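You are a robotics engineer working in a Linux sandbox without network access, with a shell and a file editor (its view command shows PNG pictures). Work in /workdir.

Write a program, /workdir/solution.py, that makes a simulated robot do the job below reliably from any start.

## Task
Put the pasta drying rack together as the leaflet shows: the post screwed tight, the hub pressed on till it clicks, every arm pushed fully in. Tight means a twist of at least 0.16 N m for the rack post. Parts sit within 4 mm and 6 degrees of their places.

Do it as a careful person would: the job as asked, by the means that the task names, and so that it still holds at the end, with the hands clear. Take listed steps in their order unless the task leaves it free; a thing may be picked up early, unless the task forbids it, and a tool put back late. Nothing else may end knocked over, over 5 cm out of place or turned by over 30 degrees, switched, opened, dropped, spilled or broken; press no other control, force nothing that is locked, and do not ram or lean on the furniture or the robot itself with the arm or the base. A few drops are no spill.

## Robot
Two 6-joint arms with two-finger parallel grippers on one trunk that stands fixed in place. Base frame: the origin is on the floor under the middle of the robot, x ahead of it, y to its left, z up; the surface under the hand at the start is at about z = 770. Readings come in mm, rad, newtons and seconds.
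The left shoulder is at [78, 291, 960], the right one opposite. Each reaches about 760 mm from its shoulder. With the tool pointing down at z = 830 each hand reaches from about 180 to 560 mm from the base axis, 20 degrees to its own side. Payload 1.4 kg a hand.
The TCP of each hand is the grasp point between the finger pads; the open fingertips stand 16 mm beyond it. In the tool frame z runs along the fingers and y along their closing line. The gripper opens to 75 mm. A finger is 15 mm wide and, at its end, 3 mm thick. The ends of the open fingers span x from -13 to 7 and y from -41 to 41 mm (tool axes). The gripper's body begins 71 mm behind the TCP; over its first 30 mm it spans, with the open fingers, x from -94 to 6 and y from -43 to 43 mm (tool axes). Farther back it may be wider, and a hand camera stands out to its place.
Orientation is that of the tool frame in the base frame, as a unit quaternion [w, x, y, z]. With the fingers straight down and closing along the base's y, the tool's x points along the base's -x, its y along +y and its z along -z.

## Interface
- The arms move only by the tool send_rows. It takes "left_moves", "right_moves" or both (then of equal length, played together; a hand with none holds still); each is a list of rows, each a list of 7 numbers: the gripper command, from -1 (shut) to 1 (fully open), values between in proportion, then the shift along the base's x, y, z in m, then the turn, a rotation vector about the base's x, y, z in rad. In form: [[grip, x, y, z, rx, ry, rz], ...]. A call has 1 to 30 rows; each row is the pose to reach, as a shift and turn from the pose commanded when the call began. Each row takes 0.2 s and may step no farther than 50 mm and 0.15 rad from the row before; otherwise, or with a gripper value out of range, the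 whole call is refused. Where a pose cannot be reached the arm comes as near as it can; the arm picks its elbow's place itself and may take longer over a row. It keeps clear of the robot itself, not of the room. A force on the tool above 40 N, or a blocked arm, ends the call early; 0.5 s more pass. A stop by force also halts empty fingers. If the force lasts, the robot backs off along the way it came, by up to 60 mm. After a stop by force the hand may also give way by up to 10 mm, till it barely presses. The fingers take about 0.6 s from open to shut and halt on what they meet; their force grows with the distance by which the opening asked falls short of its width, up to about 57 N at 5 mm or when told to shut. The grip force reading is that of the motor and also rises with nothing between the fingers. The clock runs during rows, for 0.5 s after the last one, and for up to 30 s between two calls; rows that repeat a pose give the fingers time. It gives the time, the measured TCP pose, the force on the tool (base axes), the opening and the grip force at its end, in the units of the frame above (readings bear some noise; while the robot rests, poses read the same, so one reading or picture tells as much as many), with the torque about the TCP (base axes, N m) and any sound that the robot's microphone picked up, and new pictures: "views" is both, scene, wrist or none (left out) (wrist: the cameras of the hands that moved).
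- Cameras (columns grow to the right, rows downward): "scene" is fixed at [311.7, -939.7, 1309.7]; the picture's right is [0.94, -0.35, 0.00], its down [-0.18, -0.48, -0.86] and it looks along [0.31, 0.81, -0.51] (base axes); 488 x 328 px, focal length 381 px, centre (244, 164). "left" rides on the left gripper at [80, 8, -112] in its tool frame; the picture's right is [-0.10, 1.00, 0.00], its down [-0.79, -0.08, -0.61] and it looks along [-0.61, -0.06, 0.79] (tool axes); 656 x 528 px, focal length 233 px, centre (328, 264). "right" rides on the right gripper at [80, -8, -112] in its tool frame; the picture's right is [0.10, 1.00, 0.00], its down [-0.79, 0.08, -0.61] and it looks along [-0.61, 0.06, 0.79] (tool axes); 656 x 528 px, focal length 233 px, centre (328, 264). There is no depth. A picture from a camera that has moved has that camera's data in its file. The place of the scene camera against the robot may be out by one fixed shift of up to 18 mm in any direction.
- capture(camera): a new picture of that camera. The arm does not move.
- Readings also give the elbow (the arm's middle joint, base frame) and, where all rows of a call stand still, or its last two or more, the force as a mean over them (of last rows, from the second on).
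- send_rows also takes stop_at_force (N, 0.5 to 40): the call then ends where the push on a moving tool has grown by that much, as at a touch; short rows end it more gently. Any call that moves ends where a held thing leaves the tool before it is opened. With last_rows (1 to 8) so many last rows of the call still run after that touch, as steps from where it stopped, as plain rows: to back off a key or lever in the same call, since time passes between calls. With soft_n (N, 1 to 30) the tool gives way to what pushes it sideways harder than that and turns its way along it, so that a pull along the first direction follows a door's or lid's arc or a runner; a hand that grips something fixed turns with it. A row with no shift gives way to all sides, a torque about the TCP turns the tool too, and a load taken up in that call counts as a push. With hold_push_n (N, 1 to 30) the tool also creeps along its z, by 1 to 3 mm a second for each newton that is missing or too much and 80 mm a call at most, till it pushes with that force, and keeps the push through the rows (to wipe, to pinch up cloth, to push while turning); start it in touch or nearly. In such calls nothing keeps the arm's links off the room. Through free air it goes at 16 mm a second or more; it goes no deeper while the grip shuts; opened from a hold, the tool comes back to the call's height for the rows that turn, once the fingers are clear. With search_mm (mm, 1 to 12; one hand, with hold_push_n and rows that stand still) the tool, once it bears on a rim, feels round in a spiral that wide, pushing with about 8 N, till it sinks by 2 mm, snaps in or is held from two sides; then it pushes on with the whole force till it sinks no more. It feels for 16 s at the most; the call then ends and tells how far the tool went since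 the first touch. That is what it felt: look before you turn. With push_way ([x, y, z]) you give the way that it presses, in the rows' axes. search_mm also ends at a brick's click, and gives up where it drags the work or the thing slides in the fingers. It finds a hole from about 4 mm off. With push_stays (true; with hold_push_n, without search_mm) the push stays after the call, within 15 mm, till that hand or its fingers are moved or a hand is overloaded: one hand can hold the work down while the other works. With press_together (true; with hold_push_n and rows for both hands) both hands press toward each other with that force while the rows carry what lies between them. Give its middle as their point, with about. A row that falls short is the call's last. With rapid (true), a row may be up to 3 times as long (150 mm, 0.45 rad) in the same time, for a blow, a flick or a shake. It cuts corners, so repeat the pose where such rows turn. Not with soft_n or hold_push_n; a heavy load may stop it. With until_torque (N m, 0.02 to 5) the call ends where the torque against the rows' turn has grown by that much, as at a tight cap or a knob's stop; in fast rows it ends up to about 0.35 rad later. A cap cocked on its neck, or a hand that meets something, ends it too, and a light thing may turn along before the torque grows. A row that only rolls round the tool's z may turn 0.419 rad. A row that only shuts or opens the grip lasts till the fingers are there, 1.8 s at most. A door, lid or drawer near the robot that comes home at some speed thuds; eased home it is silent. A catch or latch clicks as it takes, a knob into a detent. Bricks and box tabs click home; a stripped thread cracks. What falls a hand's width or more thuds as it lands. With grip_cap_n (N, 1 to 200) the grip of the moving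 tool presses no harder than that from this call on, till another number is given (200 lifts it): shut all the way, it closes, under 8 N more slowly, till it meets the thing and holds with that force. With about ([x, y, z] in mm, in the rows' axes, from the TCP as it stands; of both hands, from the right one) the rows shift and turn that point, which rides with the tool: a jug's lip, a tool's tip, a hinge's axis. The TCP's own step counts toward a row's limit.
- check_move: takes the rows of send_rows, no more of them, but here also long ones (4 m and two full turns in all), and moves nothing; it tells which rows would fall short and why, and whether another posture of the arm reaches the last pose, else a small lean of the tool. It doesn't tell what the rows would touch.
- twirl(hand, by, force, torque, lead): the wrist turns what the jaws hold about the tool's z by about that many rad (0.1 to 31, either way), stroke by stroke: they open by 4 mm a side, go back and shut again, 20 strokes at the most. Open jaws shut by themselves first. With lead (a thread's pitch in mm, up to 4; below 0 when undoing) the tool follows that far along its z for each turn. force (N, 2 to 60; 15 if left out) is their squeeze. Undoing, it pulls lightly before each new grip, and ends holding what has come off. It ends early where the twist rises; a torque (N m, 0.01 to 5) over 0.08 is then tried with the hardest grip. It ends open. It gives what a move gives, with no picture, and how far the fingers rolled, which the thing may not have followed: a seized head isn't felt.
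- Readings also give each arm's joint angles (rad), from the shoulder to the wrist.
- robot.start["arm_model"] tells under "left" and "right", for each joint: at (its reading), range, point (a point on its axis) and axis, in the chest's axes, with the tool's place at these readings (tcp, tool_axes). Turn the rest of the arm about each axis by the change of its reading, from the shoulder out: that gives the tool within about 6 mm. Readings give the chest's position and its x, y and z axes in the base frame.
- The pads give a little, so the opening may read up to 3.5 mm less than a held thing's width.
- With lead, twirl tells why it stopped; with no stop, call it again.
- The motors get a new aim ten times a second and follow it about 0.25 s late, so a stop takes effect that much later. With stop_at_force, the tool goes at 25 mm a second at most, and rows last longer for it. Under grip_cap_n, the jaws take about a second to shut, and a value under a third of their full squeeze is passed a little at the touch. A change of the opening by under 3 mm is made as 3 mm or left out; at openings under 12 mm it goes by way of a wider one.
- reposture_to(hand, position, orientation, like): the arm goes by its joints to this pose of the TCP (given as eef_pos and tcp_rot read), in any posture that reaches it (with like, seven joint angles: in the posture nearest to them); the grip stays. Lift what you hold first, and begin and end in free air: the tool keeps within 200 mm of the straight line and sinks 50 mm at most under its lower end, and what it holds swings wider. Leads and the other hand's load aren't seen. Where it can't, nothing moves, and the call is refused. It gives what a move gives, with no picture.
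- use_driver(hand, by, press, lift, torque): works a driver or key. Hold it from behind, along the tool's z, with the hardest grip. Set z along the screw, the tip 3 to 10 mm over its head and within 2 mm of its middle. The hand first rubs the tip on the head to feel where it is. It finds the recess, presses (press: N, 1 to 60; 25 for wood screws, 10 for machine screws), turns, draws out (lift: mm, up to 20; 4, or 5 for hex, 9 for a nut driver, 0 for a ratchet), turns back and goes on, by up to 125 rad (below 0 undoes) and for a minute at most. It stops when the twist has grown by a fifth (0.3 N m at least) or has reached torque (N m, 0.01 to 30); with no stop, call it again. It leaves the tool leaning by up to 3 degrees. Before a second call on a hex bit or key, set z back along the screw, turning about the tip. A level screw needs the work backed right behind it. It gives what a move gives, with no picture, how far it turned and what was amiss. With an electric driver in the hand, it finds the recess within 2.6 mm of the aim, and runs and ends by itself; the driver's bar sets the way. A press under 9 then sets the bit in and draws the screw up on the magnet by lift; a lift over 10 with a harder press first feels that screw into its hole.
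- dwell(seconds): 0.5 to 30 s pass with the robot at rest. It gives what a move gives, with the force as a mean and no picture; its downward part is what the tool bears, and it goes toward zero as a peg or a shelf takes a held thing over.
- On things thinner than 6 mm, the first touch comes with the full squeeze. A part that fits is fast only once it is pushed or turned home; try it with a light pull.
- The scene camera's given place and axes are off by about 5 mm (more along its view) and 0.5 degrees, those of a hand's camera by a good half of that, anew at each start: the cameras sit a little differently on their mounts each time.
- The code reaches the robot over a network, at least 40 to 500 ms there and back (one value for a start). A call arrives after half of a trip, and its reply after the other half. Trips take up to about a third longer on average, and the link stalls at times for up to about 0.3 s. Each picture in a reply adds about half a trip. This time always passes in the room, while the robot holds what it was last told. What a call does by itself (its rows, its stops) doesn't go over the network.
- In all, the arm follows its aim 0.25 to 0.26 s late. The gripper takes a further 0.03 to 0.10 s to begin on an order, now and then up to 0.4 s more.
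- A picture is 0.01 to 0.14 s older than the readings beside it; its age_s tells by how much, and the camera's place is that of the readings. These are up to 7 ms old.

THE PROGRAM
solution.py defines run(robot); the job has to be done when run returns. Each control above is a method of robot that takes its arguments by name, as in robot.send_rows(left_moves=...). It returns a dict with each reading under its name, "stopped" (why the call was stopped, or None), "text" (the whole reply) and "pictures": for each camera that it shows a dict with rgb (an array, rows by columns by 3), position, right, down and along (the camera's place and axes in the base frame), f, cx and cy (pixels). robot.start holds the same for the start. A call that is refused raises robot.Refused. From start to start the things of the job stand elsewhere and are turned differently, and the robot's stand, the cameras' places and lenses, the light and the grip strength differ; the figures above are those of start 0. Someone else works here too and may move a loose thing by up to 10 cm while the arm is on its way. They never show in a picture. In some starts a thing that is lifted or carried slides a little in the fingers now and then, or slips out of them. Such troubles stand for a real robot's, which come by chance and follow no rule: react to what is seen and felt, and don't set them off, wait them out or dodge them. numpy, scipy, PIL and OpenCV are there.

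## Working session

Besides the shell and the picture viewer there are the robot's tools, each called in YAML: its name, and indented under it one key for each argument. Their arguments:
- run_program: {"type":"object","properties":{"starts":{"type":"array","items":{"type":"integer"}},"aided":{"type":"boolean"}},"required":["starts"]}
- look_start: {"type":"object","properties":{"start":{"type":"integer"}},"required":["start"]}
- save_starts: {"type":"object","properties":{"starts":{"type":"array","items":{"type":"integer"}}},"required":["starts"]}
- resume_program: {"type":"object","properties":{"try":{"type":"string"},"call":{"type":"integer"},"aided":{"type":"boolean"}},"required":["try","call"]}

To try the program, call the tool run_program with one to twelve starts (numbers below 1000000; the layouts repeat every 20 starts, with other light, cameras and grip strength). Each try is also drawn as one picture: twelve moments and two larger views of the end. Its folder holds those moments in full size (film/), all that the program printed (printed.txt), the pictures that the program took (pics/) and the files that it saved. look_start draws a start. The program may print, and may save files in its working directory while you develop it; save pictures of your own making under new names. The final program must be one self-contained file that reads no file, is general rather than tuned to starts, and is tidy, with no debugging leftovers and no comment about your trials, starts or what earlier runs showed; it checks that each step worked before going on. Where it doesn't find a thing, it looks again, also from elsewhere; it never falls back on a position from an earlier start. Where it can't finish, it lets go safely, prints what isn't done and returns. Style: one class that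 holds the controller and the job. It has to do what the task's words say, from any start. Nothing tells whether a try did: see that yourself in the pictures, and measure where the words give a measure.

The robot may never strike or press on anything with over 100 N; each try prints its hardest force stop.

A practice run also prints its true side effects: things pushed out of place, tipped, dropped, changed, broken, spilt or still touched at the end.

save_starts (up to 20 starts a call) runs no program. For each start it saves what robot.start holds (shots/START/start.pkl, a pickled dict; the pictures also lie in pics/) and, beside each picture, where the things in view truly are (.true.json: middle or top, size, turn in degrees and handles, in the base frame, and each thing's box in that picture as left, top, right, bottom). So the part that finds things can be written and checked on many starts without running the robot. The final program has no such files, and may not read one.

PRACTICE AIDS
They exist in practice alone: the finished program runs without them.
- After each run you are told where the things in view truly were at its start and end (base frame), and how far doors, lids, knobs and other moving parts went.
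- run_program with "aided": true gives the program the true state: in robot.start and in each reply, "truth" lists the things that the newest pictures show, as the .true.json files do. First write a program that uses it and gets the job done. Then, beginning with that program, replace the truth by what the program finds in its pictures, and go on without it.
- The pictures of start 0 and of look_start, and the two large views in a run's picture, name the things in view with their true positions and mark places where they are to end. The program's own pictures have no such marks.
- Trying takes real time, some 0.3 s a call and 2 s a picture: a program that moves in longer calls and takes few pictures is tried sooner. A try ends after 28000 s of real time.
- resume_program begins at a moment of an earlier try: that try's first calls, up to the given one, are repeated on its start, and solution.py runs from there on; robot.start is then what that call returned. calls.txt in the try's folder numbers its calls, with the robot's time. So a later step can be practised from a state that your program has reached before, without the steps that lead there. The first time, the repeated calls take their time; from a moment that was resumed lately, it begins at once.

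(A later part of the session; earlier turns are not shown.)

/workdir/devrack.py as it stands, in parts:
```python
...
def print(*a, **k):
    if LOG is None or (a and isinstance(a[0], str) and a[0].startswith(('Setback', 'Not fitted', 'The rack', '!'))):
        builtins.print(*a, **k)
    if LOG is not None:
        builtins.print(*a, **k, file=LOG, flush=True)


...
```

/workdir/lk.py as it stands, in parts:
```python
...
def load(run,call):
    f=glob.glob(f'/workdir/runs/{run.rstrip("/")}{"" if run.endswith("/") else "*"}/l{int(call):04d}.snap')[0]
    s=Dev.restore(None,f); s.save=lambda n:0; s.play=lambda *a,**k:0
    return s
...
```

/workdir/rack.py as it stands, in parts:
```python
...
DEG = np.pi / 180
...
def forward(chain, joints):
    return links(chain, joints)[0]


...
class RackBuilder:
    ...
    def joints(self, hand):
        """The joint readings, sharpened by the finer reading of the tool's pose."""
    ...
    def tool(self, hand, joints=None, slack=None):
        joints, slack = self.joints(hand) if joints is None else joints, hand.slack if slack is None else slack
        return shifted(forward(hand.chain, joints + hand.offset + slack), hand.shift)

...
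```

run_program:
  starts: [49,45,41,42,43,44,46,47,48,50,51,52]

```text
start 49: the program ran to its end; ended at 163 s after 50 calls; force stops 0; side effects: none; picture: runs/037_start49/film.png
truly, at the start (base frame, mm): rack arm middle [520.0, 109.0, 793.0], turned -90.0 degrees; rack arm middle [520.0, -391.0, 793.0], turned -90.0 degrees; rack arm middle [520.0, 154.0, 793.0], turned -90.0 degrees; rack arm middle [520.0, -436.0, 793.0], turned -90.0 degrees; rack arm middle [520.0, 199.0, 793.0], turned -90.0 degrees; rack arm middle [520.0, -481.0, 793.0], turned -90.0 degrees; rack arm middle [520.0, 244.0, 793.0], turned -90.0 degrees; rack arm middle [520.0, -526.0, 793.0], turned -90.0 degrees; rack post middle [553.0, -327.0, 801.0], turned -90.0 degrees; rack hub middle [510.0, 32.0, 806.0], turned -90.0 degrees; tea towel middle [514.0, 450.0, 771.0], its own corners [[719.0, 292.0, 771.0], [721.0, 593.0, 771.0], [318.0, 602.0, 771.0], [316.0, 300.0, 771.0]], 100% lying open
truly, at the end (base frame, mm): rack arm middle [520.0, 109.0, 793.0], turned -90.0 degrees; rack arm middle [520.0, -391.0, 793.0], turned -90.0 degrees; rack arm middle [520.0, 154.0, 793.0], turned -90.0 degrees; rack arm middle [520.0, -436.0, 793.0], turned -90.0 degrees; rack arm middle [520.0, 199.0, 793.0], turned -90.0 degrees; rack arm middle [520.0, -481.0, 793.0], turned -90.0 degrees; rack arm middle [520.0, 244.0, 793.0], turned -90.0 degrees; rack arm middle [520.0, -526.0, 793.0], turned -90.0 degrees; rack post middle [553.0, -327.0, 801.0], turned -90.0 degrees; rack hub middle [510.0, 32.0, 806.0], turned -90.0 degrees; tea towel middle [514.0, 450.0, 771.0], its own corners [[719.0, 292.0, 771.0], [721.0, 593.0, 771.0], [318.0, 602.0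, 771.0], [316.0, 300.0, 771.0]], 100% lying open; green work board middle [570.0, -140.0, 783.0], turned -90.0 degrees; pasta rack foot middle [638.0, -140.0, 796.0], turned -90.0 degrees
Setback: the post is not seen where it should be.
!  [21] t=80.1 send_rows stopped in row 14 (right hand): the arm was blocke ['stopped in row 14 (right hand): the arm was blocked; the commanded pose is now the measu
Setback: stopped in row 14 (right hand): the arm was blocked; the commanded pose is now the measured one.
Setback: the post is not seen where it should be.
!  [30] t=106.8 send_rows stopped in row 14 (right hand): the arm was blocke ['stopped in row 14 (right hand): the arm was blocked; the commanded pose is now the measu
Setback: stopped in row 14 (right hand): the arm was blocked; the commanded pose is now the measured one.
Setback: the post is not seen where it should be.
!  [39] t=133.7 send_rows stopped in row 14 (right hand): the arm was blocke ['stopped in row 14 (right hand): the arm was blocked; the commanded pose is now the measu
Setback: stopped in row 14 (right hand): the arm was blocked; the commanded pose is now the measured one.
Setback: the post lies the other way round.
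!  [49] t=162.0 send_rows stopped in row 14 (right hand): the arm was blocke ['stopped in row 14 (right hand): the arm was blocked; the commanded pose is now the measu
Setback: stopped in row 14 (right hand): the arm was blocked; the commanded pose is now the measured one.
Not fitted: post, hub, arm 1, arm 2, arm 3, arm 4, arm 5, arm 6, arm 7, arm 8.

start 45: the program ran to its end; ended at 1216 s after 593 calls; force stops 1, the hardest at 40 N; side effects: none; picture: runs/037_start45/film.png
truly, at the start (base frame, mm): rack arm middle [520.0, 109.0, 793.0], turned -90.0 degrees; rack arm middle [520.0, -391.0, 793.0], turned -90.0 degrees; rack arm middle [520.0, 154.0, 793.0], turned -90.0 degrees; rack arm middle [520.0, -436.0, 793.0], turned -90.0 degrees; rack arm middle [520.0, 199.0, 793.0], turned -90.0 degrees; rack arm middle [520.0, -481.0, 793.0], turned -90.0 degrees; rack arm middle [520.0, 244.0, 793.0], turned -90.0 degrees; rack arm middle [520.0, -526.0, 793.0], turned -90.0 degrees; rack post middle [553.0, -327.0, 801.0], turned -90.0 degrees; rack hub middle [510.0, 32.0, 806.0], turned -90.0 degrees; tea towel middle [514.0, 450.0, 771.0], its own corners [[719.0, 292.0, 771.0], [722.0, 593.0, 771.0], [319.0, 602.0, 771.0], [316.0, 300.0, 771.0]], 100% lying open
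truly, at the end (base frame, mm): rack arm middle [477.0, -153.0, 1010.0], turned 0.0 degrees; rack arm middle [547.0, -125.0, 1010.0], turned 46.0 degrees; rack arm middle [575.0, -58.0, 1010.0], turned 91.0 degrees; rack arm middle [548.0, 11.0, 1010.0], turned 136.0 degrees; rack arm middle [480.0, 39.0, 1010.0], turned -179.0 degrees; rack arm middle [412.0, 11.0, 1010.0], turned -134.0 degrees; rack arm middle [383.0, -55.0, 1010.0], turned -90.0 degrees; rack arm middle [411.0, -124.0, 1010.0], turned -44.0 degrees; rack post middle [479.0, -57.0, 907.0], turned -137.0 degrees; rack hub middle [479.0, -57.0, 1027.0], turned 133.0 degrees; tea towel middle [514.0, 450.0, 771.0], its own corners [[719.0, 292.0, 771.0], [722.0, 593.0, 771.0], [319.0, 602.0, 771.0], [316.0, 300.0, 771.0]], 100% lying open; green work board middle [569.0, -140.0, 783.0], turned -90.0 degrees; pasta rack foot middle [479.0, -57.0, 796.0], turned -162.0 degrees
!  [25] t=83.3 send_rows stopped in row 6 (right hand): the force on the to ['stopped in row 6 (right hand): the force on the tool passed its limit at 40 N (the readi
Setback: stopped in row 6 (right hand): the force on the tool passed its limit at 40 N (the readings are from after the stop); the commanded pose is now the measured one.
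!  [48] t=136.7 send_rows stopped in row 2 (right hand): the arm was blocked ['stopped in row 2 (right hand): the arm was blocked; the commanded pose is now the measur
The rack is put together.

start 41: the program ran to its end; ended at 1054 s after 528 calls; force stops 0; side effects: none; picture: runs/037_start41/film.png
truly, at the start (base frame, mm): rack arm middle [520.0, 109.0, 793.0], turned -90.0 degrees; rack arm middle [520.0, -391.0, 793.0], turned -90.0 degrees; rack arm middle [520.0, 154.0, 793.0], turned -90.0 degrees; rack arm middle [520.0, -436.0, 793.0], turned -90.0 degrees; rack arm middle [520.0, 199.0, 793.0], turned -90.0 degrees; rack arm middle [520.0, -481.0, 793.0], turned -90.0 degrees; rack arm middle [520.0, 244.0, 793.0], turned -90.0 degrees; rack arm middle [520.0, -526.0, 793.0], turned -90.0 degrees; rack post middle [553.0, -327.0, 801.0], turned -90.0 degrees; rack hub middle [510.0, 32.0, 806.0], turned -90.0 degrees; tea towel middle [514.0, 450.0, 771.0], its own corners [[719.0, 292.0, 771.0], [721.0, 593.0, 771.0], [318.0, 602.0, 771.0], [316.0, 300.0, 771.0]], 100% lying open
truly, at the end (base frame, mm): rack arm middle [475.0, -145.0, 1010.0], turned -2.0 degrees; rack arm middle [544.0, -122.0, 1010.0], turned 42.0 degrees; rack arm middle [577.0, -57.0, 1010.0], turned 87.0 degrees; rack arm middle [553.0, 14.0, 1010.0], turned 132.0 degrees; rack arm middle [488.0, 46.0, 1010.0], turned 177.0 degrees; rack arm middle [418.0, 23.0, 1010.0], turned -137.0 degrees; rack arm middle [386.0, -42.0, 1010.0], turned -93.0 degrees; rack arm middle [409.0, -113.0, 1010.0], turned -48.0 degrees; rack post middle [481.0, -49.0, 907.0], turned -129.0 degrees; rack hub middle [481.0, -49.0, 1027.0], turned 130.0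 degrees; tea towel middle [514.0, 450.0, 771.0], its own corners [[719.0, 292.0, 771.0], [721.0, 593.0, 771.0], [318.0, 602.0, 771.0], [316.0, 300.0, 771.0]], 100% lying open; green work board middle [570.0, -139.0, 783.0], turned -90.0 degrees; pasta rack foot middle [481.0, -49.0, 796.0], turned -153.0 degrees
The rack is put together.

start 42: the program ran to its end; ended at 1184 s after 560 calls; force stops 0; side effects: none; picture: runs/037_start42/film.png
truly, at the start (base frame, mm): rack arm middle [520.0, 109.0, 793.0], turned -90.0 degrees; rack arm middle [520.0, -391.0, 793.0], turned -90.0 degrees; rack arm middle [520.0, 154.0, 793.0], turned -90.0 degrees; rack arm middle [520.0, -436.0, 793.0], turned -90.0 degrees; rack arm middle [520.0, 199.0, 793.0], turned -90.0 degrees; rack arm middle [520.0, -481.0, 793.0], turned -90.0 degrees; rack arm middle [520.0, 244.0, 793.0], turned -90.0 degrees; rack arm middle [520.0, -526.0, 793.0], turned -90.0 degrees; rack post middle [553.0, -327.0, 801.0], turned -90.0 degrees; rack hub middle [510.0, 32.0, 806.0], turned -90.0 degrees; tea towel middle [514.0, 450.0, 771.0], its own corners [[719.0, 292.0, 771.0], [721.0, 593.0, 771.0], [318.0, 602.0, 771.0], [316.0, 300.0, 771.0]], 100% lying open
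truly, at the end (base frame, mm): rack arm middle [476.0, -156.0, 1010.0], turned -3.0 degrees; rack arm middle [546.0, -133.0, 1010.0], turned 42.0 degrees; rack arm middle [579.0, -67.0, 1010.0], turned 87.0 degrees; rack arm middle [556.0, 3.0, 1010.0], turned 132.0 degrees; rack arm middle [490.0, 36.0, 1010.0], turned 177.0 degrees; rack arm middle [420.0, 12.0, 1010.0], turned -138.0 degrees; rack arm middle [388.0, -53.0, 1010.0], turned -93.0 degrees; rack arm middle [411.0, -123.0, 1010.0], turned -48.0 degrees; rack post middle [483.0, -60.0, 907.0], turned -90.0 degrees; rack hub middle [483.0, -60.0, 1027.0], turned 130.0 degrees; tea towel middle [514.0, 450.0, 771.0], its own corners [[719.0, 292.0, 771.0], [721.0, 593.0, 771.0], [318.0, 602.0, 771.0], [316.0, 300.0, 771.0]], 100% lying open; green work board middle [569.0, -139.0, 783.0], turned -90.0 degrees; pasta rack foot middle [483.0, -60.0, 796.0], turned -116.0 degrees
The rack is put together.

start 43: the program ran to its end; ended at 1198 s after 587 calls; force stops 0; side effects: none; picture: runs/037_start43/film.png
truly, at the start (base frame, mm): rack arm middle [520.0, 109.0, 793.0], turned -90.0 degrees; rack arm middle [520.0, -391.0, 793.0], turned -90.0 degrees; rack arm middle [520.0, 154.0, 793.0], turned -90.0 degrees; rack arm middle [520.0, -436.0, 793.0], turned -90.0 degrees; rack arm middle [520.0, 199.0, 793.0], turned -90.0 degrees; rack arm middle [520.0, -481.0, 793.0], turned -90.0 degrees; rack arm middle [520.0, 244.0, 793.0], turned -90.0 degrees; rack arm middle [520.0, -526.0, 793.0], turned -90.0 degrees; rack post middle [553.0, -327.0, 801.0], turned -90.0 degrees; rack hub middle [510.0, 32.0, 806.0], turned -90.0 degrees; tea towel middle [514.0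, 450.0, 771.0], its own corners [[719.0, 292.0, 771.0], [722.0, 593.0, 771.0], [319.0, 602.0, 771.0], [316.0, 300.0, 771.0]], 100% lying open
truly, at the end (base frame, mm): rack arm middle [470.0, -145.0, 1010.0], turned -3.0 degrees; rack arm middle [540.0, -122.0, 1010.0], turned 42.0 degrees; rack arm middle [573.0, -57.0, 1010.0], turned 87.0 degrees; rack arm middle [550.0, 14.0, 1010.0], turned 132.0 degrees; rack arm middle [485.0, 47.0, 1010.0], turned 176.0 degrees; rack arm middle [415.0, 24.0, 1010.0], turned -138.0 degrees; rack arm middle [382.0, -37.0, 1010.0], turned -97.0 degrees; rack arm middle [404.0, -111.0, 1010.0], turned -48.0 degrees; rack post middle [477.0, -49.0, 907.0], turned -107.0 degrees; rack hub middle [477.0, -49.0, 1027.0], turned 129.0 degrees; tea towel middle [514.0, 450.0, 771.0], its own corners [[719.0, 292.0, 771.0], [722.0, 593.0, 771.0], [319.0, 602.0, 771.0], [316.0, 300.0, 771.0]], 100% lying open; green work board middle [569.0, -140.0, 783.0], turned -90.0 degrees; pasta rack foot middle [477.0, -49.0, 796.0], turned -135.0 degrees
!  [42] t=120.2 send_rows stopped in row 2 (right hand): the arm was blocked ['stopped in row 2 (right hand): the arm was blocked (hand on something outside); the comm
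Setback: the foot is not seen where it should be.
The rack is put together.

start 44: the program ran to its end; ended at 1293 s after 552 calls; force stops 0; side effects: none; picture: runs/037_start44/film.png
truly, at the start (base frame, mm): rack arm middle [520.0, 109.0, 793.0], turned -90.0 degrees; rack arm middle [520.0, -391.0, 793.0], turned -90.0 degrees; rack arm middle [520.0, 154.0, 793.0], turned -90.0 degrees; rack arm middle [520.0, -436.0, 793.0], turned -90.0 degrees; rack arm middle [520.0, 199.0, 793.0], turned -90.0 degrees; rack arm middle [520.0, -481.0, 793.0], turned -90.0 degrees; rack arm middle [520.0, 244.0, 793.0], turned -90.0 degrees; rack arm middle [520.0, -526.0, 793.0], turned -90.0 degrees; rack post middle [553.0, -327.0, 801.0], turned -90.0 degrees; rack hub middle [510.0, 32.0, 806.0], turned -90.0 degrees; tea towel middle [514.0, 450.0, 771.0], its own corners [[719.0, 292.0, 771.0], [721.0, 593.0, 771.0], [318.0, 602.0, 771.0], [316.0, 300.0, 771.0]], 100% lying open
truly, at the end (base frame, mm): rack arm middle [470.0, -153.0, 1010.0], turned -4.0 degrees; rack arm middle [540.0, -130.0, 1010.0], turned 42.0 degrees; rack arm middle [573.0, -65.0, 1010.0], turned 86.0 degrees; rack arm middle [550.0, 5.0, 1010.0], turned 132.0 degrees; rack arm middle [484.0, 38.0, 1010.0], turned 178.0 degrees; rack arm middle [415.0, 15.0, 1010.0], turned -138.0 degrees; rack arm middle [382.0, -51.0, 1010.0], turned -93.0 degrees; rack arm middle [405.0, -120.0, 1010.0], turned -48.0 degrees; rack post middle [477.0, -58.0, 907.0], turned 144.0 degrees; rack hub middle [477.0, -58.0, 1027.0], turned 130.0 degrees; tea towel middle [514.0, 450.0, 771.0], its own corners [[719.0, 292.0, 771.0], [721.0, 593.0, 771.0], [318.0,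 602.0, 771.0], [316.0, 300.0, 771.0]], 100% lying open; green work board middle [569.0, -139.0, 783.0], turned -90.0 degrees; pasta rack foot middle [477.0, -58.0, 796.0], turned 118.0 degrees
The rack is put together.

start 46: the program ran to its end; ended at 1361 s after 639 calls; force stops 0; side effects: none; picture: runs/037_start46/film.png
truly, at the start (base frame, mm): rack arm middle [520.0, 109.0, 793.0], turned -90.0 degrees; rack arm middle [520.0, -391.0, 793.0], turned -90.0 degrees; rack arm middle [520.0, 154.0, 793.0], turned -90.0 degrees; rack arm middle [520.0, -436.0, 793.0], turned -90.0 degrees; rack arm middle [520.0, 199.0, 793.0], turned -90.0 degrees; rack arm middle [520.0, -481.0, 793.0], turned -90.0 degrees; rack arm middle [520.0, 244.0, 793.0], turned -90.0 degrees; rack arm middle [520.0, -526.0, 793.0], turned -90.0 degrees; rack post middle [553.0, -327.0, 801.0], turned -90.0 degrees; rack hub middle [510.0, 32.0, 806.0], turned -90.0 degrees; tea towel middle [514.0, 450.0, 771.0], its own corners [[719.0, 292.0, 771.0], [721.0, 593.0, 771.0], [318.0, 602.0, 771.0], [316.0, 300.0, 771.0]], 100% lying open
truly, at the end (base frame, mm): rack arm middle [461.0, -153.0, 1010.0], turned -9.0 degrees; rack arm middle [533.0, -137.0, 1010.0], turned 36.0 degrees; rack arm middle [573.0, -75.0, 1010.0], turned 82.0 degrees; rack arm middle [557.0, -3.0, 1010.0], turned 127.0 degrees; rack arm middle [495.0, 36.0, 1010.0], turned 171.0 degrees; rack arm middle [423.0, 20.0, 1010.0], turned -144.0 degrees; rack arm middle [384.0, -42.0, 1010.0], turned -99.0 degrees; rack arm middle [397.0, -110.0, 1010.0], turned -58.0 degrees; rack post middle [478.0, -59.0, 907.0], turned -97.0 degrees; rack hub middle [478.0, -59.0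, 1027.0], turned 124.0 degrees; tea towel middle [514.0, 450.0, 771.0], its own corners [[719.0, 292.0, 771.0], [721.0, 593.0, 771.0], [318.0, 602.0, 771.0], [316.0, 300.0, 771.0]], 100% lying open; green work board middle [570.0, -139.0, 783.0], turned -90.0 degrees; pasta rack foot middle [478.0, -59.0, 796.0], turned -121.0 degrees
!  [40] t=118.8 send_rows stopped in row 2 (right hand): the arm was blocked ['stopped in row 2 (right hand): the arm was blocked; the commanded pose is now the measur
!  [51] t=137.7 send_rows stopped in row 2 (right hand): the arm was blocked ['stopped in row 2 (right hand): the arm was blocked; the commanded pose is now the measur
!  [62] t=156.2 send_rows stopped in row 2 (right hand): the arm was blocked ['stopped in row 2 (right hand): the arm was blocked; the commanded pose is now the measur
!  [73] t=173.3 send_rows stopped in row 2 (right hand): the arm was blocked ['stopped in row 2 (right hand): the arm was blocked; the commanded pose is now the measur
!  [84] t=190.0 send_rows stopped in row 2 (right hand): the arm was blocked ['stopped in row 2 (right hand): the arm was blocked; the commanded pose is now the measur
Setback: the hub is not seen where it should be.
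!  [564] t=1204.6 send_rows stopped in row 11 (left hand): the held thing left ['stopped in row 11 (left hand): the held thing left the tool; the commanded pose is now t
Setback: stopped in row 11 (left hand): the held thing left the tool; the commanded pose is now the measured one.
!  [580] t=1241.8 send_rows stopped in row 9 (left hand): the held thing left  ['stopped in row 9 (left hand): the held thing left the tool; the commanded pose is now th
Setback: stopped in row 9 (left hand): the held thing left the tool; the commanded pose is now the measured one.
The rack is put together.

start 47: the program ran to its end; ended at 1147 s after 553 calls; force stops 0; side effects: none; picture: runs/037_start47/film.png
truly, at the start (base frame, mm): rack arm middle [520.0, 109.0, 793.0], turned -90.0 degrees; rack arm middle [520.0, -391.0, 793.0], turned -90.0 degrees; rack arm middle [520.0, 154.0, 793.0], turned -90.0 degrees; rack arm middle [520.0, -436.0, 793.0], turned -90.0 degrees; rack arm middle [520.0, 199.0, 793.0], turned -90.0 degrees; rack arm middle [520.0, -481.0, 793.0], turned -90.0 degrees; rack arm middle [520.0, 244.0, 793.0], turned -90.0 degrees; rack arm middle [520.0, -526.0, 793.0], turned -90.0 degrees; rack post middle [553.0, -327.0, 801.0], turned -90.0 degrees; rack hub middle [510.0, 32.0, 806.0], turned -90.0 degrees; tea towel middle [514.0, 450.0, 771.0], its own corners [[719.0, 292.0, 771.0], [721.0, 593.0, 771.0], [318.0, 602.0, 771.0], [316.0, 300.0, 771.0]], 100% lying open
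truly, at the end (base frame, mm): rack arm middle [472.0, -158.0, 1010.0], turned -4.0 degrees; rack arm middle [542.0, -135.0, 1010.0], turned 41.0 degrees; rack arm middle [576.0, -72.0, 1010.0], turned 85.0 degrees; rack arm middle [554.0, 0.0, 1010.0], turned 131.0 degrees; rack arm middle [491.0, 34.0, 1010.0], turned 175.0 degrees; rack arm middle [420.0, 12.0, 1010.0], turned -140.0 degrees; rack arm middle [385.0, -54.0, 1010.0], turned -94.0 degrees; rack arm middle [406.0, -123.0, 1010.0], turned -50.0 degrees; rack post middle [480.0, -62.0, 907.0], turned -138.0 degrees; rack hub middle [480.0, -62.0, 1027.0], turned 129.0 degrees; tea towel middle [514.0, 450.0, 771.0], its own corners [[719.0, 292.0, 771.0], [721.0, 593.0, 771.0], [318.0, 602.0, 771.0], [316.0, 300.0, 771.0]], 100% lying open; green work board middle [570.0, -140.0, 783.0], turned -90.0 degrees; pasta rack foot middle [480.0, -62.0, 796.0], turned -161.0 degrees
The rack is put together.

start 48: the program ran to its end; ended at 1102 s after 538 calls; force stops 0; side effects: none; picture: runs/037_start48/film.png
truly, at the start (base frame, mm): rack arm middle [520.0, 109.0, 793.0], turned -90.0 degrees; rack arm middle [520.0, -391.0, 793.0], turned -90.0 degrees; rack arm middle [520.0, 154.0, 793.0], turned -90.0 degrees; rack arm middle [520.0, -436.0, 793.0], turned -90.0 degrees; rack arm middle [520.0, 199.0, 793.0], turned -90.0 degrees; rack arm middle [520.0, -481.0, 793.0], turned -90.0 degrees; rack arm middle [520.0, 244.0, 793.0], turned -90.0 degrees; rack arm middle [520.0, -526.0, 793.0], turned -90.0 degrees; rack post middle [553.0, -327.0, 801.0], turned -90.0 degrees; rack hub middle [510.0, 32.0, 806.0], turned -90.0 degrees; tea towel middle [514.0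, 450.0, 771.0], its own corners [[719.0, 292.0, 771.0], [721.0, 593.0, 771.0], [318.0, 602.0, 771.0], [316.0, 300.0, 771.0]], 100% lying open
truly, at the end (base frame, mm): rack arm middle [482.0, -148.0, 1010.0], turned 3.0 degrees; rack arm middle [549.0, -118.0, 1010.0], turned 48.0 degrees; rack arm middle [575.0, -50.0, 1010.0], turned 93.0 degrees; rack arm middle [544.0, 18.0, 1010.0], turned 138.0 degrees; rack arm middle [476.0, 44.0, 1010.0], turned -177.0 degrees; rack arm middle [408.0, 13.0, 1010.0], turned -132.0 degrees; rack arm middle [383.0, -55.0, 1010.0], turned -87.0 degrees; rack arm middle [413.0, -122.0, 1010.0], turned -42.0 degrees; rack post middle [479.0, -52.0, 907.0], turned -111.0 degrees; rack hub middle [479.0, -52.0, 1027.0], turned -179.0 degrees; tea towel middle [514.0, 450.0, 771.0], its own corners [[719.0, 292.0, 771.0], [721.0, 593.0, 771.0], [318.0, 602.0, 771.0], [316.0, 300.0, 771.0]], 100% lying open; green work board middle [570.0, -140.0, 783.0], turned -90.0 degrees; pasta rack foot middle [479.0, -52.0, 796.0], turned -134.0 degrees
truly, parts that move: pepper mill top turns from 0 (shut) to 360 (open) degrees: 0 at the start, 0 to 0 on the way, 0 at the end
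The rack is put together.

start 50: the program ran to its end; ended at 1186 s after 531 calls; force stops 0; side effects: none; picture: runs/037_start50/film.png
truly, at the start (base frame, mm): rack arm middle [520.0, 109.0, 793.0], turned -90.0 degrees; rack arm middle [520.0, -391.0, 793.0], turned -90.0 degrees; rack arm middle [520.0, 154.0, 793.0], turned -90.0 degrees; rack arm middle [520.0, -436.0, 793.0], turned -90.0 degrees; rack arm middle [520.0, 199.0, 793.0], turned -90.0 degrees; rack arm middle [520.0, -481.0, 793.0], turned -90.0 degrees; rack arm middle [520.0, 244.0, 793.0], turned -90.0 degrees; rack arm middle [520.0, -526.0, 793.0], turned -90.0 degrees; rack post middle [553.0, -327.0, 801.0], turned -90.0 degrees; rack hub middle [510.0, 32.0, 806.0], turned -90.0 degrees; tea towel middle [514.0, 450.0, 771.0], its own corners [[719.0, 292.0, 771.0], [721.0, 593.0, 771.0], [318.0, 602.0, 771.0], [316.0, 300.0, 771.0]], 100% lying open
truly, at the end (base frame, mm): rack arm middle [473.0, -156.0, 1010.0], turned -4.0 degrees; rack arm middle [544.0, -133.0, 1010.0], turned 42.0 degrees; rack arm middle [577.0, -69.0, 1010.0], turned 86.0 degrees; rack arm middle [554.0, 2.0, 1010.0], turned 132.0 degrees; rack arm middle [489.0, 35.0, 1010.0], turned 177.0 degrees; rack arm middle [419.0, 12.0, 1010.0], turned -138.0 degrees; rack arm middle [386.0, -52.0, 1010.0], turned -94.0 degrees; rack arm middle [408.0, -123.0, 1010.0], turned -49.0 degrees; rack post middle [481.0, -60.0, 907.0], turned 117.0 degrees; rack hub middle [481.0, -60.0, 1027.0], turned 129.0 degrees; tea towel middle [514.0, 450.0, 771.0], its own corners [[719.0, 292.0, 771.0], [721.0, 593.0, 771.0], [318.0, 602.0, 771.0], [316.0, 300.0, 771.0]], 100% lying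 open; green work board middle [570.0, -139.0, 783.0], turned -90.0 degrees; pasta rack foot middle [481.0, -60.0, 796.0], turned 92.0 degrees
The rack is put together.

start 51: the program ran to its end; ended at 1280 s after 561 calls; force stops 0; side effects: none; picture: runs/037_start51/film.png
truly, at the start (base frame, mm): rack arm middle [520.0, 109.0, 793.0], turned -90.0 degrees; rack arm middle [520.0, -391.0, 793.0], turned -90.0 degrees; rack arm middle [520.0, 154.0, 793.0], turned -90.0 degrees; rack arm middle [520.0, -436.0, 793.0], turned -90.0 degrees; rack arm middle [520.0, 199.0, 793.0], turned -90.0 degrees; rack arm middle [520.0, -481.0, 793.0], turned -90.0 degrees; rack arm middle [520.0, 244.0, 793.0], turned -90.0 degrees; rack arm middle [520.0, -526.0, 793.0], turned -90.0 degrees; rack post middle [553.0, -327.0, 801.0], turned -90.0 degrees; rack hub middle [510.0, 32.0, 806.0], turned -90.0 degrees; tea towel middle [514.0, 450.0, 771.0], its own corners [[719.0, 292.0, 771.0], [721.0, 593.0, 771.0], [318.0, 602.0, 771.0], [316.0, 300.0, 771.0]], 100% lying open
truly, at the end (base frame, mm): rack arm middle [480.0, -150.0, 1010.0], turned 1.0 degrees; rack arm middle [549.0, -121.0, 1010.0], turned 46.0 degrees; rack arm middle [577.0, -54.0, 1010.0], turned 91.0 degrees; rack arm middle [548.0, 15.0, 1010.0], turned 136.0 degrees; rack arm middle [481.0, 43.0, 1010.0], turned -180.0 degrees; rack arm middle [412.0, 14.0, 1010.0], turned -134.0 degrees; rack arm middle [384.0, -52.0, 1010.0], turned -90.0 degrees; rack arm middle [412.0, -121.0, 1010.0], turned -44.0 degrees; rack post middle [480.0, -53.0, 907.0], turned -139.0 degrees; rack hub middle [480.0, -53.0, 1027.0], turned 180.0 degrees; tea towel middle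 [514.0, 450.0, 771.0], its own corners [[719.0, 292.0, 771.0], [721.0, 593.0, 771.0], [318.0, 602.0, 771.0], [316.0, 300.0, 771.0]], 100% lying open; green work board middle [569.0, -139.0, 783.0], turned -90.0 degrees; pasta rack foot middle [480.0, -53.0, 796.0], turned -162.0 degrees
!  [38] t=116.5 send_rows stopped in row 2 (right hand): the arm was blocked ['stopped in row 2 (right hand): the arm was blocked; the commanded pose is now the measur
The rack is put together.

start 52: the program ran to its end; ended at 1076 s after 537 calls; force stops 0; side effects: none; picture: runs/037_start52/film.png
truly, at the start (base frame, mm): rack arm middle [520.0, 109.0, 793.0], turned -90.0 degrees; rack arm middle [520.0, -391.0, 793.0], turned -90.0 degrees; rack arm middle [520.0, 154.0, 793.0], turned -90.0 degrees; rack arm middle [520.0, -436.0, 793.0], turned -90.0 degrees; rack arm middle [520.0, 199.0, 793.0], turned -90.0 degrees; rack arm middle [520.0, -481.0, 793.0], turned -90.0 degrees; rack arm middle [520.0, 244.0, 793.0], turned -90.0 degrees; rack arm middle [520.0, -526.0, 793.0], turned -90.0 degrees; rack post middle [553.0, -327.0, 801.0], turned -90.0 degrees; rack hub middle [510.0, 32.0, 806.0], turned -90.0 degrees; tea towel middle [514.0, 450.0, 771.0], its own corners [[719.0, 292.0, 771.0], [721.0, 593.0, 771.0], [318.0, 602.0, 771.0], [316.0, 300.0, 771.0]], 100% lying open
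truly, at the end (base frame, mm): rack arm middle [480.0, -157.0, 1010.0], turned 1.0 degrees; rack arm middle [546.0, -130.0, 1010.0], turned 44.0 degrees; rack arm middle [575.0, -61.0, 1010.0], turned 91.0 degrees; rack arm middle [547.0, 8.0, 1010.0], turned 137.0 degrees; rack arm middle [480.0, 36.0, 1010.0], turned -179.0 degrees; rack arm middle [411.0, 7.0, 1010.0], turned -133.0 degrees; rack arm middle [383.0, -61.0, 1010.0], turned -89.0 degrees; rack arm middle [412.0, -129.0, 1010.0], turned -43.0 degrees; rack post middle [480.0, -61.0, 907.0], turned 164.0 degrees; rack hub middle [480.0, -61.0, 1027.0], turned 134.0 degrees; tea towel middle [514.0, 450.0, 771.0], its own corners [[719.0, 292.0, 771.0], [721.0, 593.0, 771.0], [318.0, 602.0, 771.0], [316.0, 300.0, 771.0]], 100% lying open; green work board middle [570.0, -139.0, 783.0], turned -90.0 degrees; pasta rack foot middle [480.0, -61.0, 796.0], turned 141.0 degrees
The rack is put together.
```

```bash
cd /workdir && cut -c1-210 runs/037_start49/log.txt | head -40; echo; cut -c1-210 runs/037_start46/log.txt | sed -n '4,52p'
```

```text
== survey call 0 t 0.0 rack None
level 780.3 offsets [array([-0.17, 0.03, -0.05, 3.94, -1.65, -1.06]), array([0.02, 0.07, 0.1, -5.86, -0.01, -1.47])]
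f:639,-139,790 p:550,-326,801 h:511,33,800 a:521,200,795 a:521,155,794 a:520,-389,796 a:521,245,794 a:521,110,794 a:519,-433,797 a:519,-477,798 a:522,-527,789
== stand_post call 16 t 36.6 rack [638.7 -139.19 780.3]
  [19] look r x80  post:0.35 e7/30 [0 0 0 0 0 0] slack [0.0] LOST
    ['stand_post:1454', 'carrier:1449', 'fetch:1144', 'grasp:1133', 'confirm:989'] call 19
Setback: the post is not seen where it should be.
!  [21] t=80.1 send_rows stopped in row 14 (right hand): the arm was blocke ['stopped in row 14 (right hand): the arm was blocked; the commanded pose is now the measu
Setback: stopped in row 14 (right hand): the arm was blocked; the commanded pose is now the measured one.
  [24] stock f:639,-139,790 p:548,-328,806 h:511,33,800 a:521,200,795 a:521,155,794 a:520,-389,796 a:521,245,794 a:521,110,794 a:519,-433,797 a:519,-477,798 a:522,-527,789
== stand_post call 25 t 93.4 rack [638.7 -139.19 780.3]
  [28] look r x80  post:0.34 e7/27 [0 0 0 0 0 0] slack [0.0] LOST
    ['stand_post:1454', 'carrier:1449', 'fetch:1144', 'grasp:1133', 'confirm:989'] call 28
Setback: the post is not seen where it should be.
!  [30] t=106.8 send_rows stopped in row 14 (right hand): the arm was blocke ['stopped in row 14 (right hand): the arm was blocked; the commanded pose is now the measu
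Setback: stopped in row 14 (right hand): the arm was blocked; the commanded pose is now the measured one.
  [33] stock f:639,-139,790 p:548,-327,806 h:511,33,800 a:521,200,795 a:521,155,794 a:520,-389,796 a:521,245,794 a:521,110,794 a:519,-433,797 a:519,-477,798 a:522,-527,789
== stand_post call 34 t 120.1 rack [638.7 -139.19 780.3]
  [37] look r x80  post:0.38 e11/22 [0 0 0 0 0 0] slack [0.0] LOST
    ['stand_post:1454', 'carrier:1449', 'fetch:1144', 'grasp:1133', 'confirm:989'] call 37
Setback: the post is not seen where it should be.
!  [39] t=133.7 send_rows stopped in row 14 (right hand): the arm was blocke ['stopped in row 14 (right hand): the arm was blocked; the commanded pose is now the measu
Setback: stopped in row 14 (right hand): the arm was blocked; the commanded pose is now the measured one.
  [42] stock f:639,-139,790 p:547,-328,806 h:511,33,800 a:521,200,795 a:521,155,794 a:520,-389,796 a:521,245,794 a:521,110,794 a:519,-433,797 a:519,-477,798 a:522,-527,789
== stand_post call 43 t 147.1 rack [638.7 -139.19 780.3]
  [46] look r x80  post:0.39 e0/19 [18 5.2 -26.7 0 1.6 0] slack [0.2] 
    ['stand_post:1454', 'carrier:1449', 'fetch:1144', 'grasp:1135', 'check_way_round:983'] call 47
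Setback: the post lies the other way round.
!  [49] t=162.0 send_rows stopped in row 14 (right hand): the arm was blocke ['stopped in row 14 (right hand): the arm was blocked; the commanded pose is now the measu
Setback: stopped in row 14 (right hand): the arm was blocked; the commanded pose is now the measured one.
Not fitted: post, hub, arm 1, arm 2, arm 3, arm 4, arm 5, arm 6, arm 7, arm 8.

== stand_post call 16 t 33.8 rack [639.66 -140.74 779.64]
  [19] look r x1  post:0.93 e25/27 [-0.1 -0.1 -0.3 -0.4 0.1 0] slack [0.0] 
  [21] land r [-2.7 0.3 -8.3]
  [22] land r [4.5 -0.2 8.9]
  [23] land r [-1 1.1 -2.5]
  [24] look r x1  post:0.90 e11/11 [0 0.1 -0.5 0 -0.1 0] slack [0.0] 
  [25] land r [-0.9 -0.7 2.6]
  [28] look r x1  post:0.89 e11/11 [0.4 0.7 -0.3 -0.1 -0.4 0] slack [0.0] 
  [31] look lr x1  post:0.65 e10/20 [1.7 0.2 -0.1 -0.1 0.5 0] AT [-1.3 -1.5 27.8] tilt [1 -0.1] foot:0.07 e6/131 [1 -1.2 0 0 0 0] slack [0.3, 0.4] 
  [32] land r [0.1 -0.9 -1.2]
  [33] land r [-0.7 0 0.4]
  [34] look lr x63  post:0.72 e11/20 [0.2 0.1 0 -0.1 0 0] AT [-0.7 -1.4 5] tilt [-0.2 0.1] foot:0.06 e7/162 [0.2 0.2 0 0 0 0] slack [0.3, 0.6] 
  [35] land r [0.9 0.2 -0.3]
!  [40] t=118.8 send_rows stopped in row 2 (right hand): the arm was blocked ['stopped in row 2 (right hand): the arm was blocked; the commanded pose is now the measur
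  [41] push 3:1.6 5:1.5 7:1.4 9:1.1 11:2.2
  [44] land r [0 1.1 -0.2]
  [45] look lr x63  post:0.72 e11/20 [0.2 0 0 0 0.2 0] AT [0 0 4.5] tilt [0.3 -0.1] foot:0.06 e6/167 [0 0.3 0 0 0 0] slack [0.3, 0.7] 
  [46] land r [-0.9 -0.6 0.7]
!  [51] t=137.7 send_rows stopped in row 2 (right hand): the arm was blocked ['stopped in row 2 (right hand): the arm was blocked; the commanded pose is now the measur
  [52] push 3:1.6 5:1.6 7:1.2 9:1.2 11:2.8
  [55] land r [-0.2 -0.1 0.4]
  [56] look lr x63  post:0.72 e11/21 [0 0 0 0 0.5 0] AT [-1.8 0.6 4.9] tilt [0.9 0.1] foot:0.05 e6/166 [0 -0.1 0 0 0 0] slack [0.3, 0.6] 
  [57] land r [-0.1 0 -0.5]
!  [62] t=156.2 send_rows stopped in row 2 (right hand): the arm was blocked ['stopped in row 2 (right hand): the arm was blocked; the commanded pose is now the measur
  [63] push 3:2.2 5:2.1 7:1.6 9:1.6 11:2.8
  [66] land r [0.5 -0.5 1.1]
  [67] look lr x1  post:0.72 e11/21 [0 0 0 0 1 0] AT [-0.2 -0.9 6.2] tilt [0.9 -0.2] foot:0.06 e6/151 [-0.1 0 0 0 0 0] slack [0.3, 0.7] 
  [68] land r [-0.4 0.6 1]
!  [73] t=173.3 send_rows stopped in row 2 (right hand): the arm was blocked ['stopped in row 2 (right hand): the arm was blocked; the commanded pose is now the measur
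  [74] push 3:1.6 5:1.6 7:1.6 9:1.4 11:2.7
  [77] land r [-0.1 2.1 0.3]
  [78] look lr x1  post:0.72 e11/21 [0.1 0 0 0 0.7 0] AT [-0.9 2.6 6.3] tilt [0.4 -0.2] foot:0.07 e6/124 [0.2 0 0 0 0 0] slack [0.3, 0.7] 
  [79] land r [0 -0.4 1.4]
!  [84] t=190.0 send_rows stopped in row 2 (right hand): the arm was blocked ['stopped in row 2 (right hand): the arm was blocked; the commanded pose is now the measur
  [85] push 3:0.6 5:0.6 7:0.4 9:0.5 11:1.8
  [88] land r [0.6 -1.6 -0.4]
  [89] look lr x1  post:0.67 e10/21 [0 0 0.1 0 1 0] AT [-1.5 2.4 5.3] tilt [0.8 -0.3] foot:0.09 e7/135 [0.3 -0.1 0 0 0 0] slack [0.3, 0.5] 
  [90] land r [0.2 -1 0.8]
  [94] push 3:0.6 5:0.6 7:1.6 9:7.8
  [96] look lr x1  post:0.70 e12/21 [0.2 0 0 0.1 -1 0] AT [-0.5 0.4 -10] tilt [0 0.1] foot:0.20 e37/184 [-0.1 0 0 0 0 0] slack [0.2, 0.3] 
== screw_post call 97 t 208.9 rack [641.39 -140.82 779.64]
  [101] look r x1  foot:0.48 e31/95 [-1.9 0.4 0 0 0 0] slack [0.3] 
  [104] stroke r 80->-45 got -44 twist 0.93 shift [-8 -2] moved [-3 -8] at [637 -150]
  [107] look r x1  foot:0.66 e63/101 [-1.6 -0.3 0 0 0 0] slack [0.2] 
  [110] stroke r 79->-45 got -46 twist 0.10 shift [-5 4] moved [0 0] at [637 -148]
  [113] look r x1  foot:0.80 e67/94 [0.9 -1.4 0 0 0 0] slack [0.4] 
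  [116] stroke r 80->-45 got -46 twist 0.08 shift [-3 5] moved [0 0] at [635 -149]
  [119] look r x1  foot:0.18 e31/93 [2.8 0.7 0 0 0 0] slack [0.3] 
  [120] land r [0.6 0.1 4.3]
```

```bash
cd /workdir && cut -c1-230 runs/037_start46/log.txt | awk '/== fit_arm/{n++} n>=8' | head -70
```

```text
== fit_arm call 558 t 1190.5 rack [485.41 -60.67 779.64]
  [562] look l x1  foot:0.03 e0/0 [0.3 -1.3 0 0 0 0.4] slack [0.3] 
!  [564] t=1204.6 send_rows stopped in row 11 (left hand): the held thing left ['stopped in row 11 (left hand): the held thing left the tool; the commanded pose is now t
    ['fit_arm:1580', 'bring_hole:1559', 'stroke:1857', 'stroke:1399', 'swing:1372', 'move:804', 'follow:795', 'play:761'] call 565
Setback: stopped in row 11 (left hand): the held thing left the tool; the commanded pose is now the measured one.
== fit_arm call 569 t 1214.7 rack [486.62 -61.13 779.64]
  [572] look l x6  foot:0.31 e13/17 [1.6 3.2 0 0 0 -13.8] slack [0.2] 
  [575] look l x1  foot:0.13 e0/11 [-0.6 -1.2 0 0 0 0] slack [0.3] 
  [576] land l [-0.9 0.5 -4]
  [577] land l [-1.1 1.9 -5]
  [578] land l [1.5 -1.3 5]
!  [580] t=1241.8 send_rows stopped in row 9 (left hand): the held thing left  ['stopped in row 9 (left hand): the held thing left the tool; the commanded pose is now th
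    ['fit_arm:1580', 'bring_hole:1559', 'stroke:1857', 'stroke:1399', 'swing:1372', 'move:804', 'follow:795', 'play:761'] call 581
Setback: stopped in row 9 (left hand): the held thing left the tool; the commanded pose is now the measured one.
== fit_arm call 584 t 1250.6 rack [485.21 -59.3 779.64]
  [587] look l x4  foot:0.25 e11/31 [2.3 0.9 0 0 0 -7.1] slack [0.4] 
  [590] look l x1  foot:0.14 e0/8 [-1.5 -0.9 0 0 0 -0.3] slack [0.4] 
  [593] stroke l -1->-67 got -69 twist -0.39 shift [3 7] moved [1 1] at [486 -57]
  [594] look l x1  foot:0.04 e0/3 [-4 -0.8 0 0 0 0.4] slack [0.5] 
  [597] look l x1  foot:0.01 e0/8 [1.8 -1.8 0 0 0 -0.2] slack [0.2] 
  [598] land l [0 0.6 -4.6]
  [599] land l [0.4 1.2 -0.3]
  [604] look r x1  arm 8:0.43 e2/16 [-1.4 -0.7 3.7 0.1 -0.6 0] slack [0.3] 
  [605] land r [-0.5 1.9 -4.6]
  [606] land r [-0.8 -0.7 0.3]
  [607] look r x1  arm 8:0.34 e1/16 [-0.1 -0.1 -0.3 0.1 -0.1 0] slack [0.2] 
  [608] land r [-2.6 1.2 -1.7]
  [611] look r x1  arm 8:0.82 e12/12 [-0.7 -0.7 1.2 0.4 -0.3 0] slack [0.0] 
  [613] look lr x1  arm 8:0.35 e11/16 [0.4 -0.2 -0.4 -0.1 -0.2 0] AT [14.2 1 27] tilt [-2 -0.2] foot:0.09 e26/110 [-0.4 -2.3 0 0 0 0] slack [0.3, 0.5] 
  [614] land r [-0.6 0.2 -10.9]
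  [615] land r [-1.4 -0.8 -0.1]
  [616] look lr x1  arm 8:0.27 e11/18 [-0.1 0 0 0 0.1 0] AT [-0.9 -0.2 7] tilt [0.1 -0.2] foot:0.14 e28/125 [-0.1 0.3 0 0 0 0.1] slack [0.4, 0.4] 
  [617] land r [-1.1 0.3 0.5]
  [620] push 3:1.5 6:2.4 8.5:4.2
  [625] push 10:9.7 10:14.4 10:17.7 11:19.9 11:20.0
  [629] look lr x4  arm 8:0.01 e2/9 [3 -3.4 -1.7 3.8 2.1 0.1] AT [-0.4 0.4 -22.1] tilt [2.6 -3.5] foot:0.15 e33/122 [-0.7 -1.6 0 0 0 -0.5] slack [0.4, 0.2] 
== inspect call 629 t 1336.2 rack [480.14 -60.66 779.64]
  [634] look lr x1  foot:0.28 e49/147 [0.4 1.4 0 0 0 0.4] slack [0.5, 0.5] 
  [635] look lr x73  foot:0.27 e48/147 [1.1 -0.2 0 0 0 -0.2] arm 1:0.01 e0/6 [0.8 -0.6 0.8 -0.1 0.7 0] AT [-0.4 -2.1 -20.2] tilt [3.1 -0.3] arm 2:0.30 e6/8 [-0.3 -0.1 -0.2 -0.5 0.1 0] AT [-1 -1 -21] tilt [2.5 0.4] slack [0.3, 0.3]
The rack is put together.
```

```bash
cd /workdir && ls runs/037_start46 | grep -v snap; ls runs/037_start46/film; cat lk.py | head -50; python3 lk.py 037_start49 200 19
```

```text
calls.txt
film
film.png
log.txt
pics
printed.txt
solution.py
00_0s.png
01_65s.png
02_107s.png
03_150s.png
04_214s.png
05_307s.png
06_486s.png
07_671s.png
08_881s.png
09_1030s.png
10_1205s.png
11_1361s.png
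"""lk.py run call [crop-radius] : redo a look offline and draw the fitted edges"""
import sys,glob
from devrack import *
from PIL import Image
def load(run,call):
    f=glob.glob(f'/workdir/runs/{run.rstrip("/")}{"" if run.endswith("/") else "*"}/l{int(call):04d}.snap')[0]
    s=Dev.restore(None,f); s.save=lambda n:0; s.play=lambda *a,**k:0
    return s
def draw(s,hands,parts,focus=None,rad=90,S=3,dots=True):
    m=RackBuilder.shoot(s,*hands); tools=s.tools_at(m); ims=[]
    for h,v in m.views:
        back=inverse(tools[h.index]@h.mount); allp=parts+[p for p in s.known() if p not in parts]
        poses=back@np.array([s.pose(p,tools) for p in allp]+tools)
        body,pts,found,n,clear,w=mark_edges(v,[p.kind.shape for p in allp]+m.grippers,poses,len(parts),2)
        uv=project(np.einsum('nij,nj->ni',poses[body,:3,:3],pts[:,:3])+poses[body,:3,3],v.f,v.centre)
        ok=(np.abs(np.sum((uv-found)*n,1))<1)&(clear>.3)
        im=cv2.resize(s.now['pictures'][h.name]['rgb'].astype(np.uint8),None,fx=S,fy=S,interpolation=cv2.INTER_CUBIC)
        if dots:
          for p,g in zip(uv,ok): cv2.circle(im,tuple(((p+0.5)*S*16-8).astype(int).tolist()),14,(0,0,255) if g else (255,0,0),-1,cv2.LINE_AA,4)
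        if focus is not None:
            c=np.clip(project(carry(back,focus),v.f,v.centre),rad,v.size-rad); im=im[int((c[1]-rad)*S):int((c[1]+rad)*S),int((c[0]-rad)*S):int((c[0]+rad)*S)]
        ims.append(im)
    return ims
def tile(ims,out='tmp/a.png',W=1400):
    x=y=h=w=0;pos=[]
    for im in ims:
        if x+im.shape[1]>W and x: x=0;y+=h;h=0
        pos.append((x,y));x+=im.shape[1];h=max(h,im.shape[0]);w=max(w,x)
    o=Image.new('RGB',(w,y+h))
    for im,p in zip(ims,pos):o.paste(Image.fromarray(im),p)
    o.save(out)
if __name__=='__main__':
    ims=[]; rad=int(sys.argv[2])
    for a in sys.argv[3:]:
        s=load(sys.argv[1],a); s.n=int(a); hands,loose,widths,measured=s.spec
        loose=[(next(q for q in s.parts if q.name==p.name),d) for p,d in loose]
        s.look(hands,loose,widths,measured); p=loose[-1][0] if loose[-1][0] is not s.foot else loose[0][0]
        focus=s.pose(p)[:3,3] if p.seat else s.middle(p)
        if p is s.foot and s.hub.parent is s.post: focus=s.middle(s.hub)
        ims+=draw(s,hands,measured or s.known(),focus if rad else None,rad,max(1,round(230/rad)) if rad else 1)
    tile(ims)
  [19] look r x80  post:0.35 e7/30 [0 0 0 0 0 0] slack [0.0] LOST
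```

View /workdir/tmp/a.png

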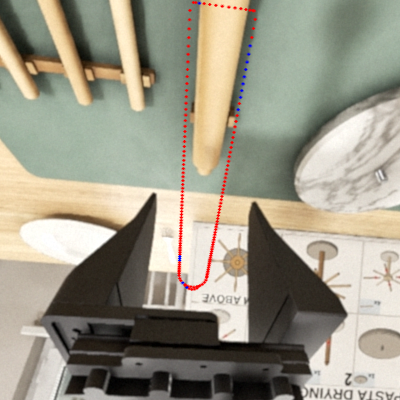

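```bash
cd /workdir && cat > tmp/q.py <<'E'
import sys,glob
sys.path.insert(0,'/workdir')
from lk import *
s=load('037_start49',19); h=s.hands[1]
print(s.now['text'])
print('joints',s.joints(h)/DEG,'aim',h.aim/DEG)
print(s.tool(h)); print(forward(h.chain,h.aim)); print(h.shift, h.offset/DEG)
print(s.now['pictures']['right']['age_s'] if 'age_s' in s.now['pictures']['right'] else s.now['pictures']['right'].keys())
E
python3 tmp/q.py; sed -n 17,24p runs/037_start49/calls.txt | cut -c1-400
```

```text
t: 72.5
left_eef_pos: [330.2, 379.6, 1008.7]
left_tcp_rot: [0.217, -0.001, 0.976, 0.001]
left_wrist_force: [-0.1, 0.0, -0.2]
left_mean force: [-0.36, -0.53, -0.3]
left_ft_torque: [0.0, 0.0, 0.01]
left_finger_gap: 74.9
left_grip_force: 0.1
left_joint angles: [-0.319, -0.185, 0.0, 1.892, 1.016, 1.438, -0.291]
left_elbow: [32.9, 291.1, 1219.1]
right_eef_pos: [538.2, -323.8, 834.3]
right_tcp_rot: [0.002, 0.014, 1.0, 0.003]
right_wrist_force: [7.4, 0.0, -1.1]
right_mean force: [7.51, -0.74, -1.16]
right_ft_torque: [-0.01, 0.04, -0.03]
right_finger_gap: 60.2
right_grip_force: 0.0
right_joint angles: [-0.051, 1.271, 0.0, 0.394, 1.473, 1.564, -0.021]
right_elbow: [332.1, -313.9, 1038.2]
right joints allow a turn about the tool's z of: [2.094, -2.094]
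chest position: [0.2, 0.1, 960.1]
chest axes: [[1.0, 0.0, 0.0], [0.0, 1.0, 0.0], [0.0, 0.0, 1.0]]
joints [-2.91 72.82 22.58 84.41 89.62 -1.23] aim [-2.97 70.32 25.21 82.13 89.64 -1.22]
[[-0.99 0 0.1 537.69]
 [0 1 0 -324.87]
 [-0.1 0 -0.99 833.21]
 [0 0 0 1]]
[[-1 0.03 0.04 543.72]
 [0.03 1 0 -324.68]
 [-0.04 0.01 -1 843.2]
 [0 0 0 1]]
[-24.81 1.09 3.09] [0.02 0.07 0.1 -5.86 -0.01 -1.47]
0.045
17 67.8 s send_rows
18 71.5 s send_rows
19 72.5 s send_rows
20 75.9 s send_rows
21 80.1 s send_rows
22 81.1 s reposture_to
23 84.0 s send_rows
24 85.0 s send_rows
```

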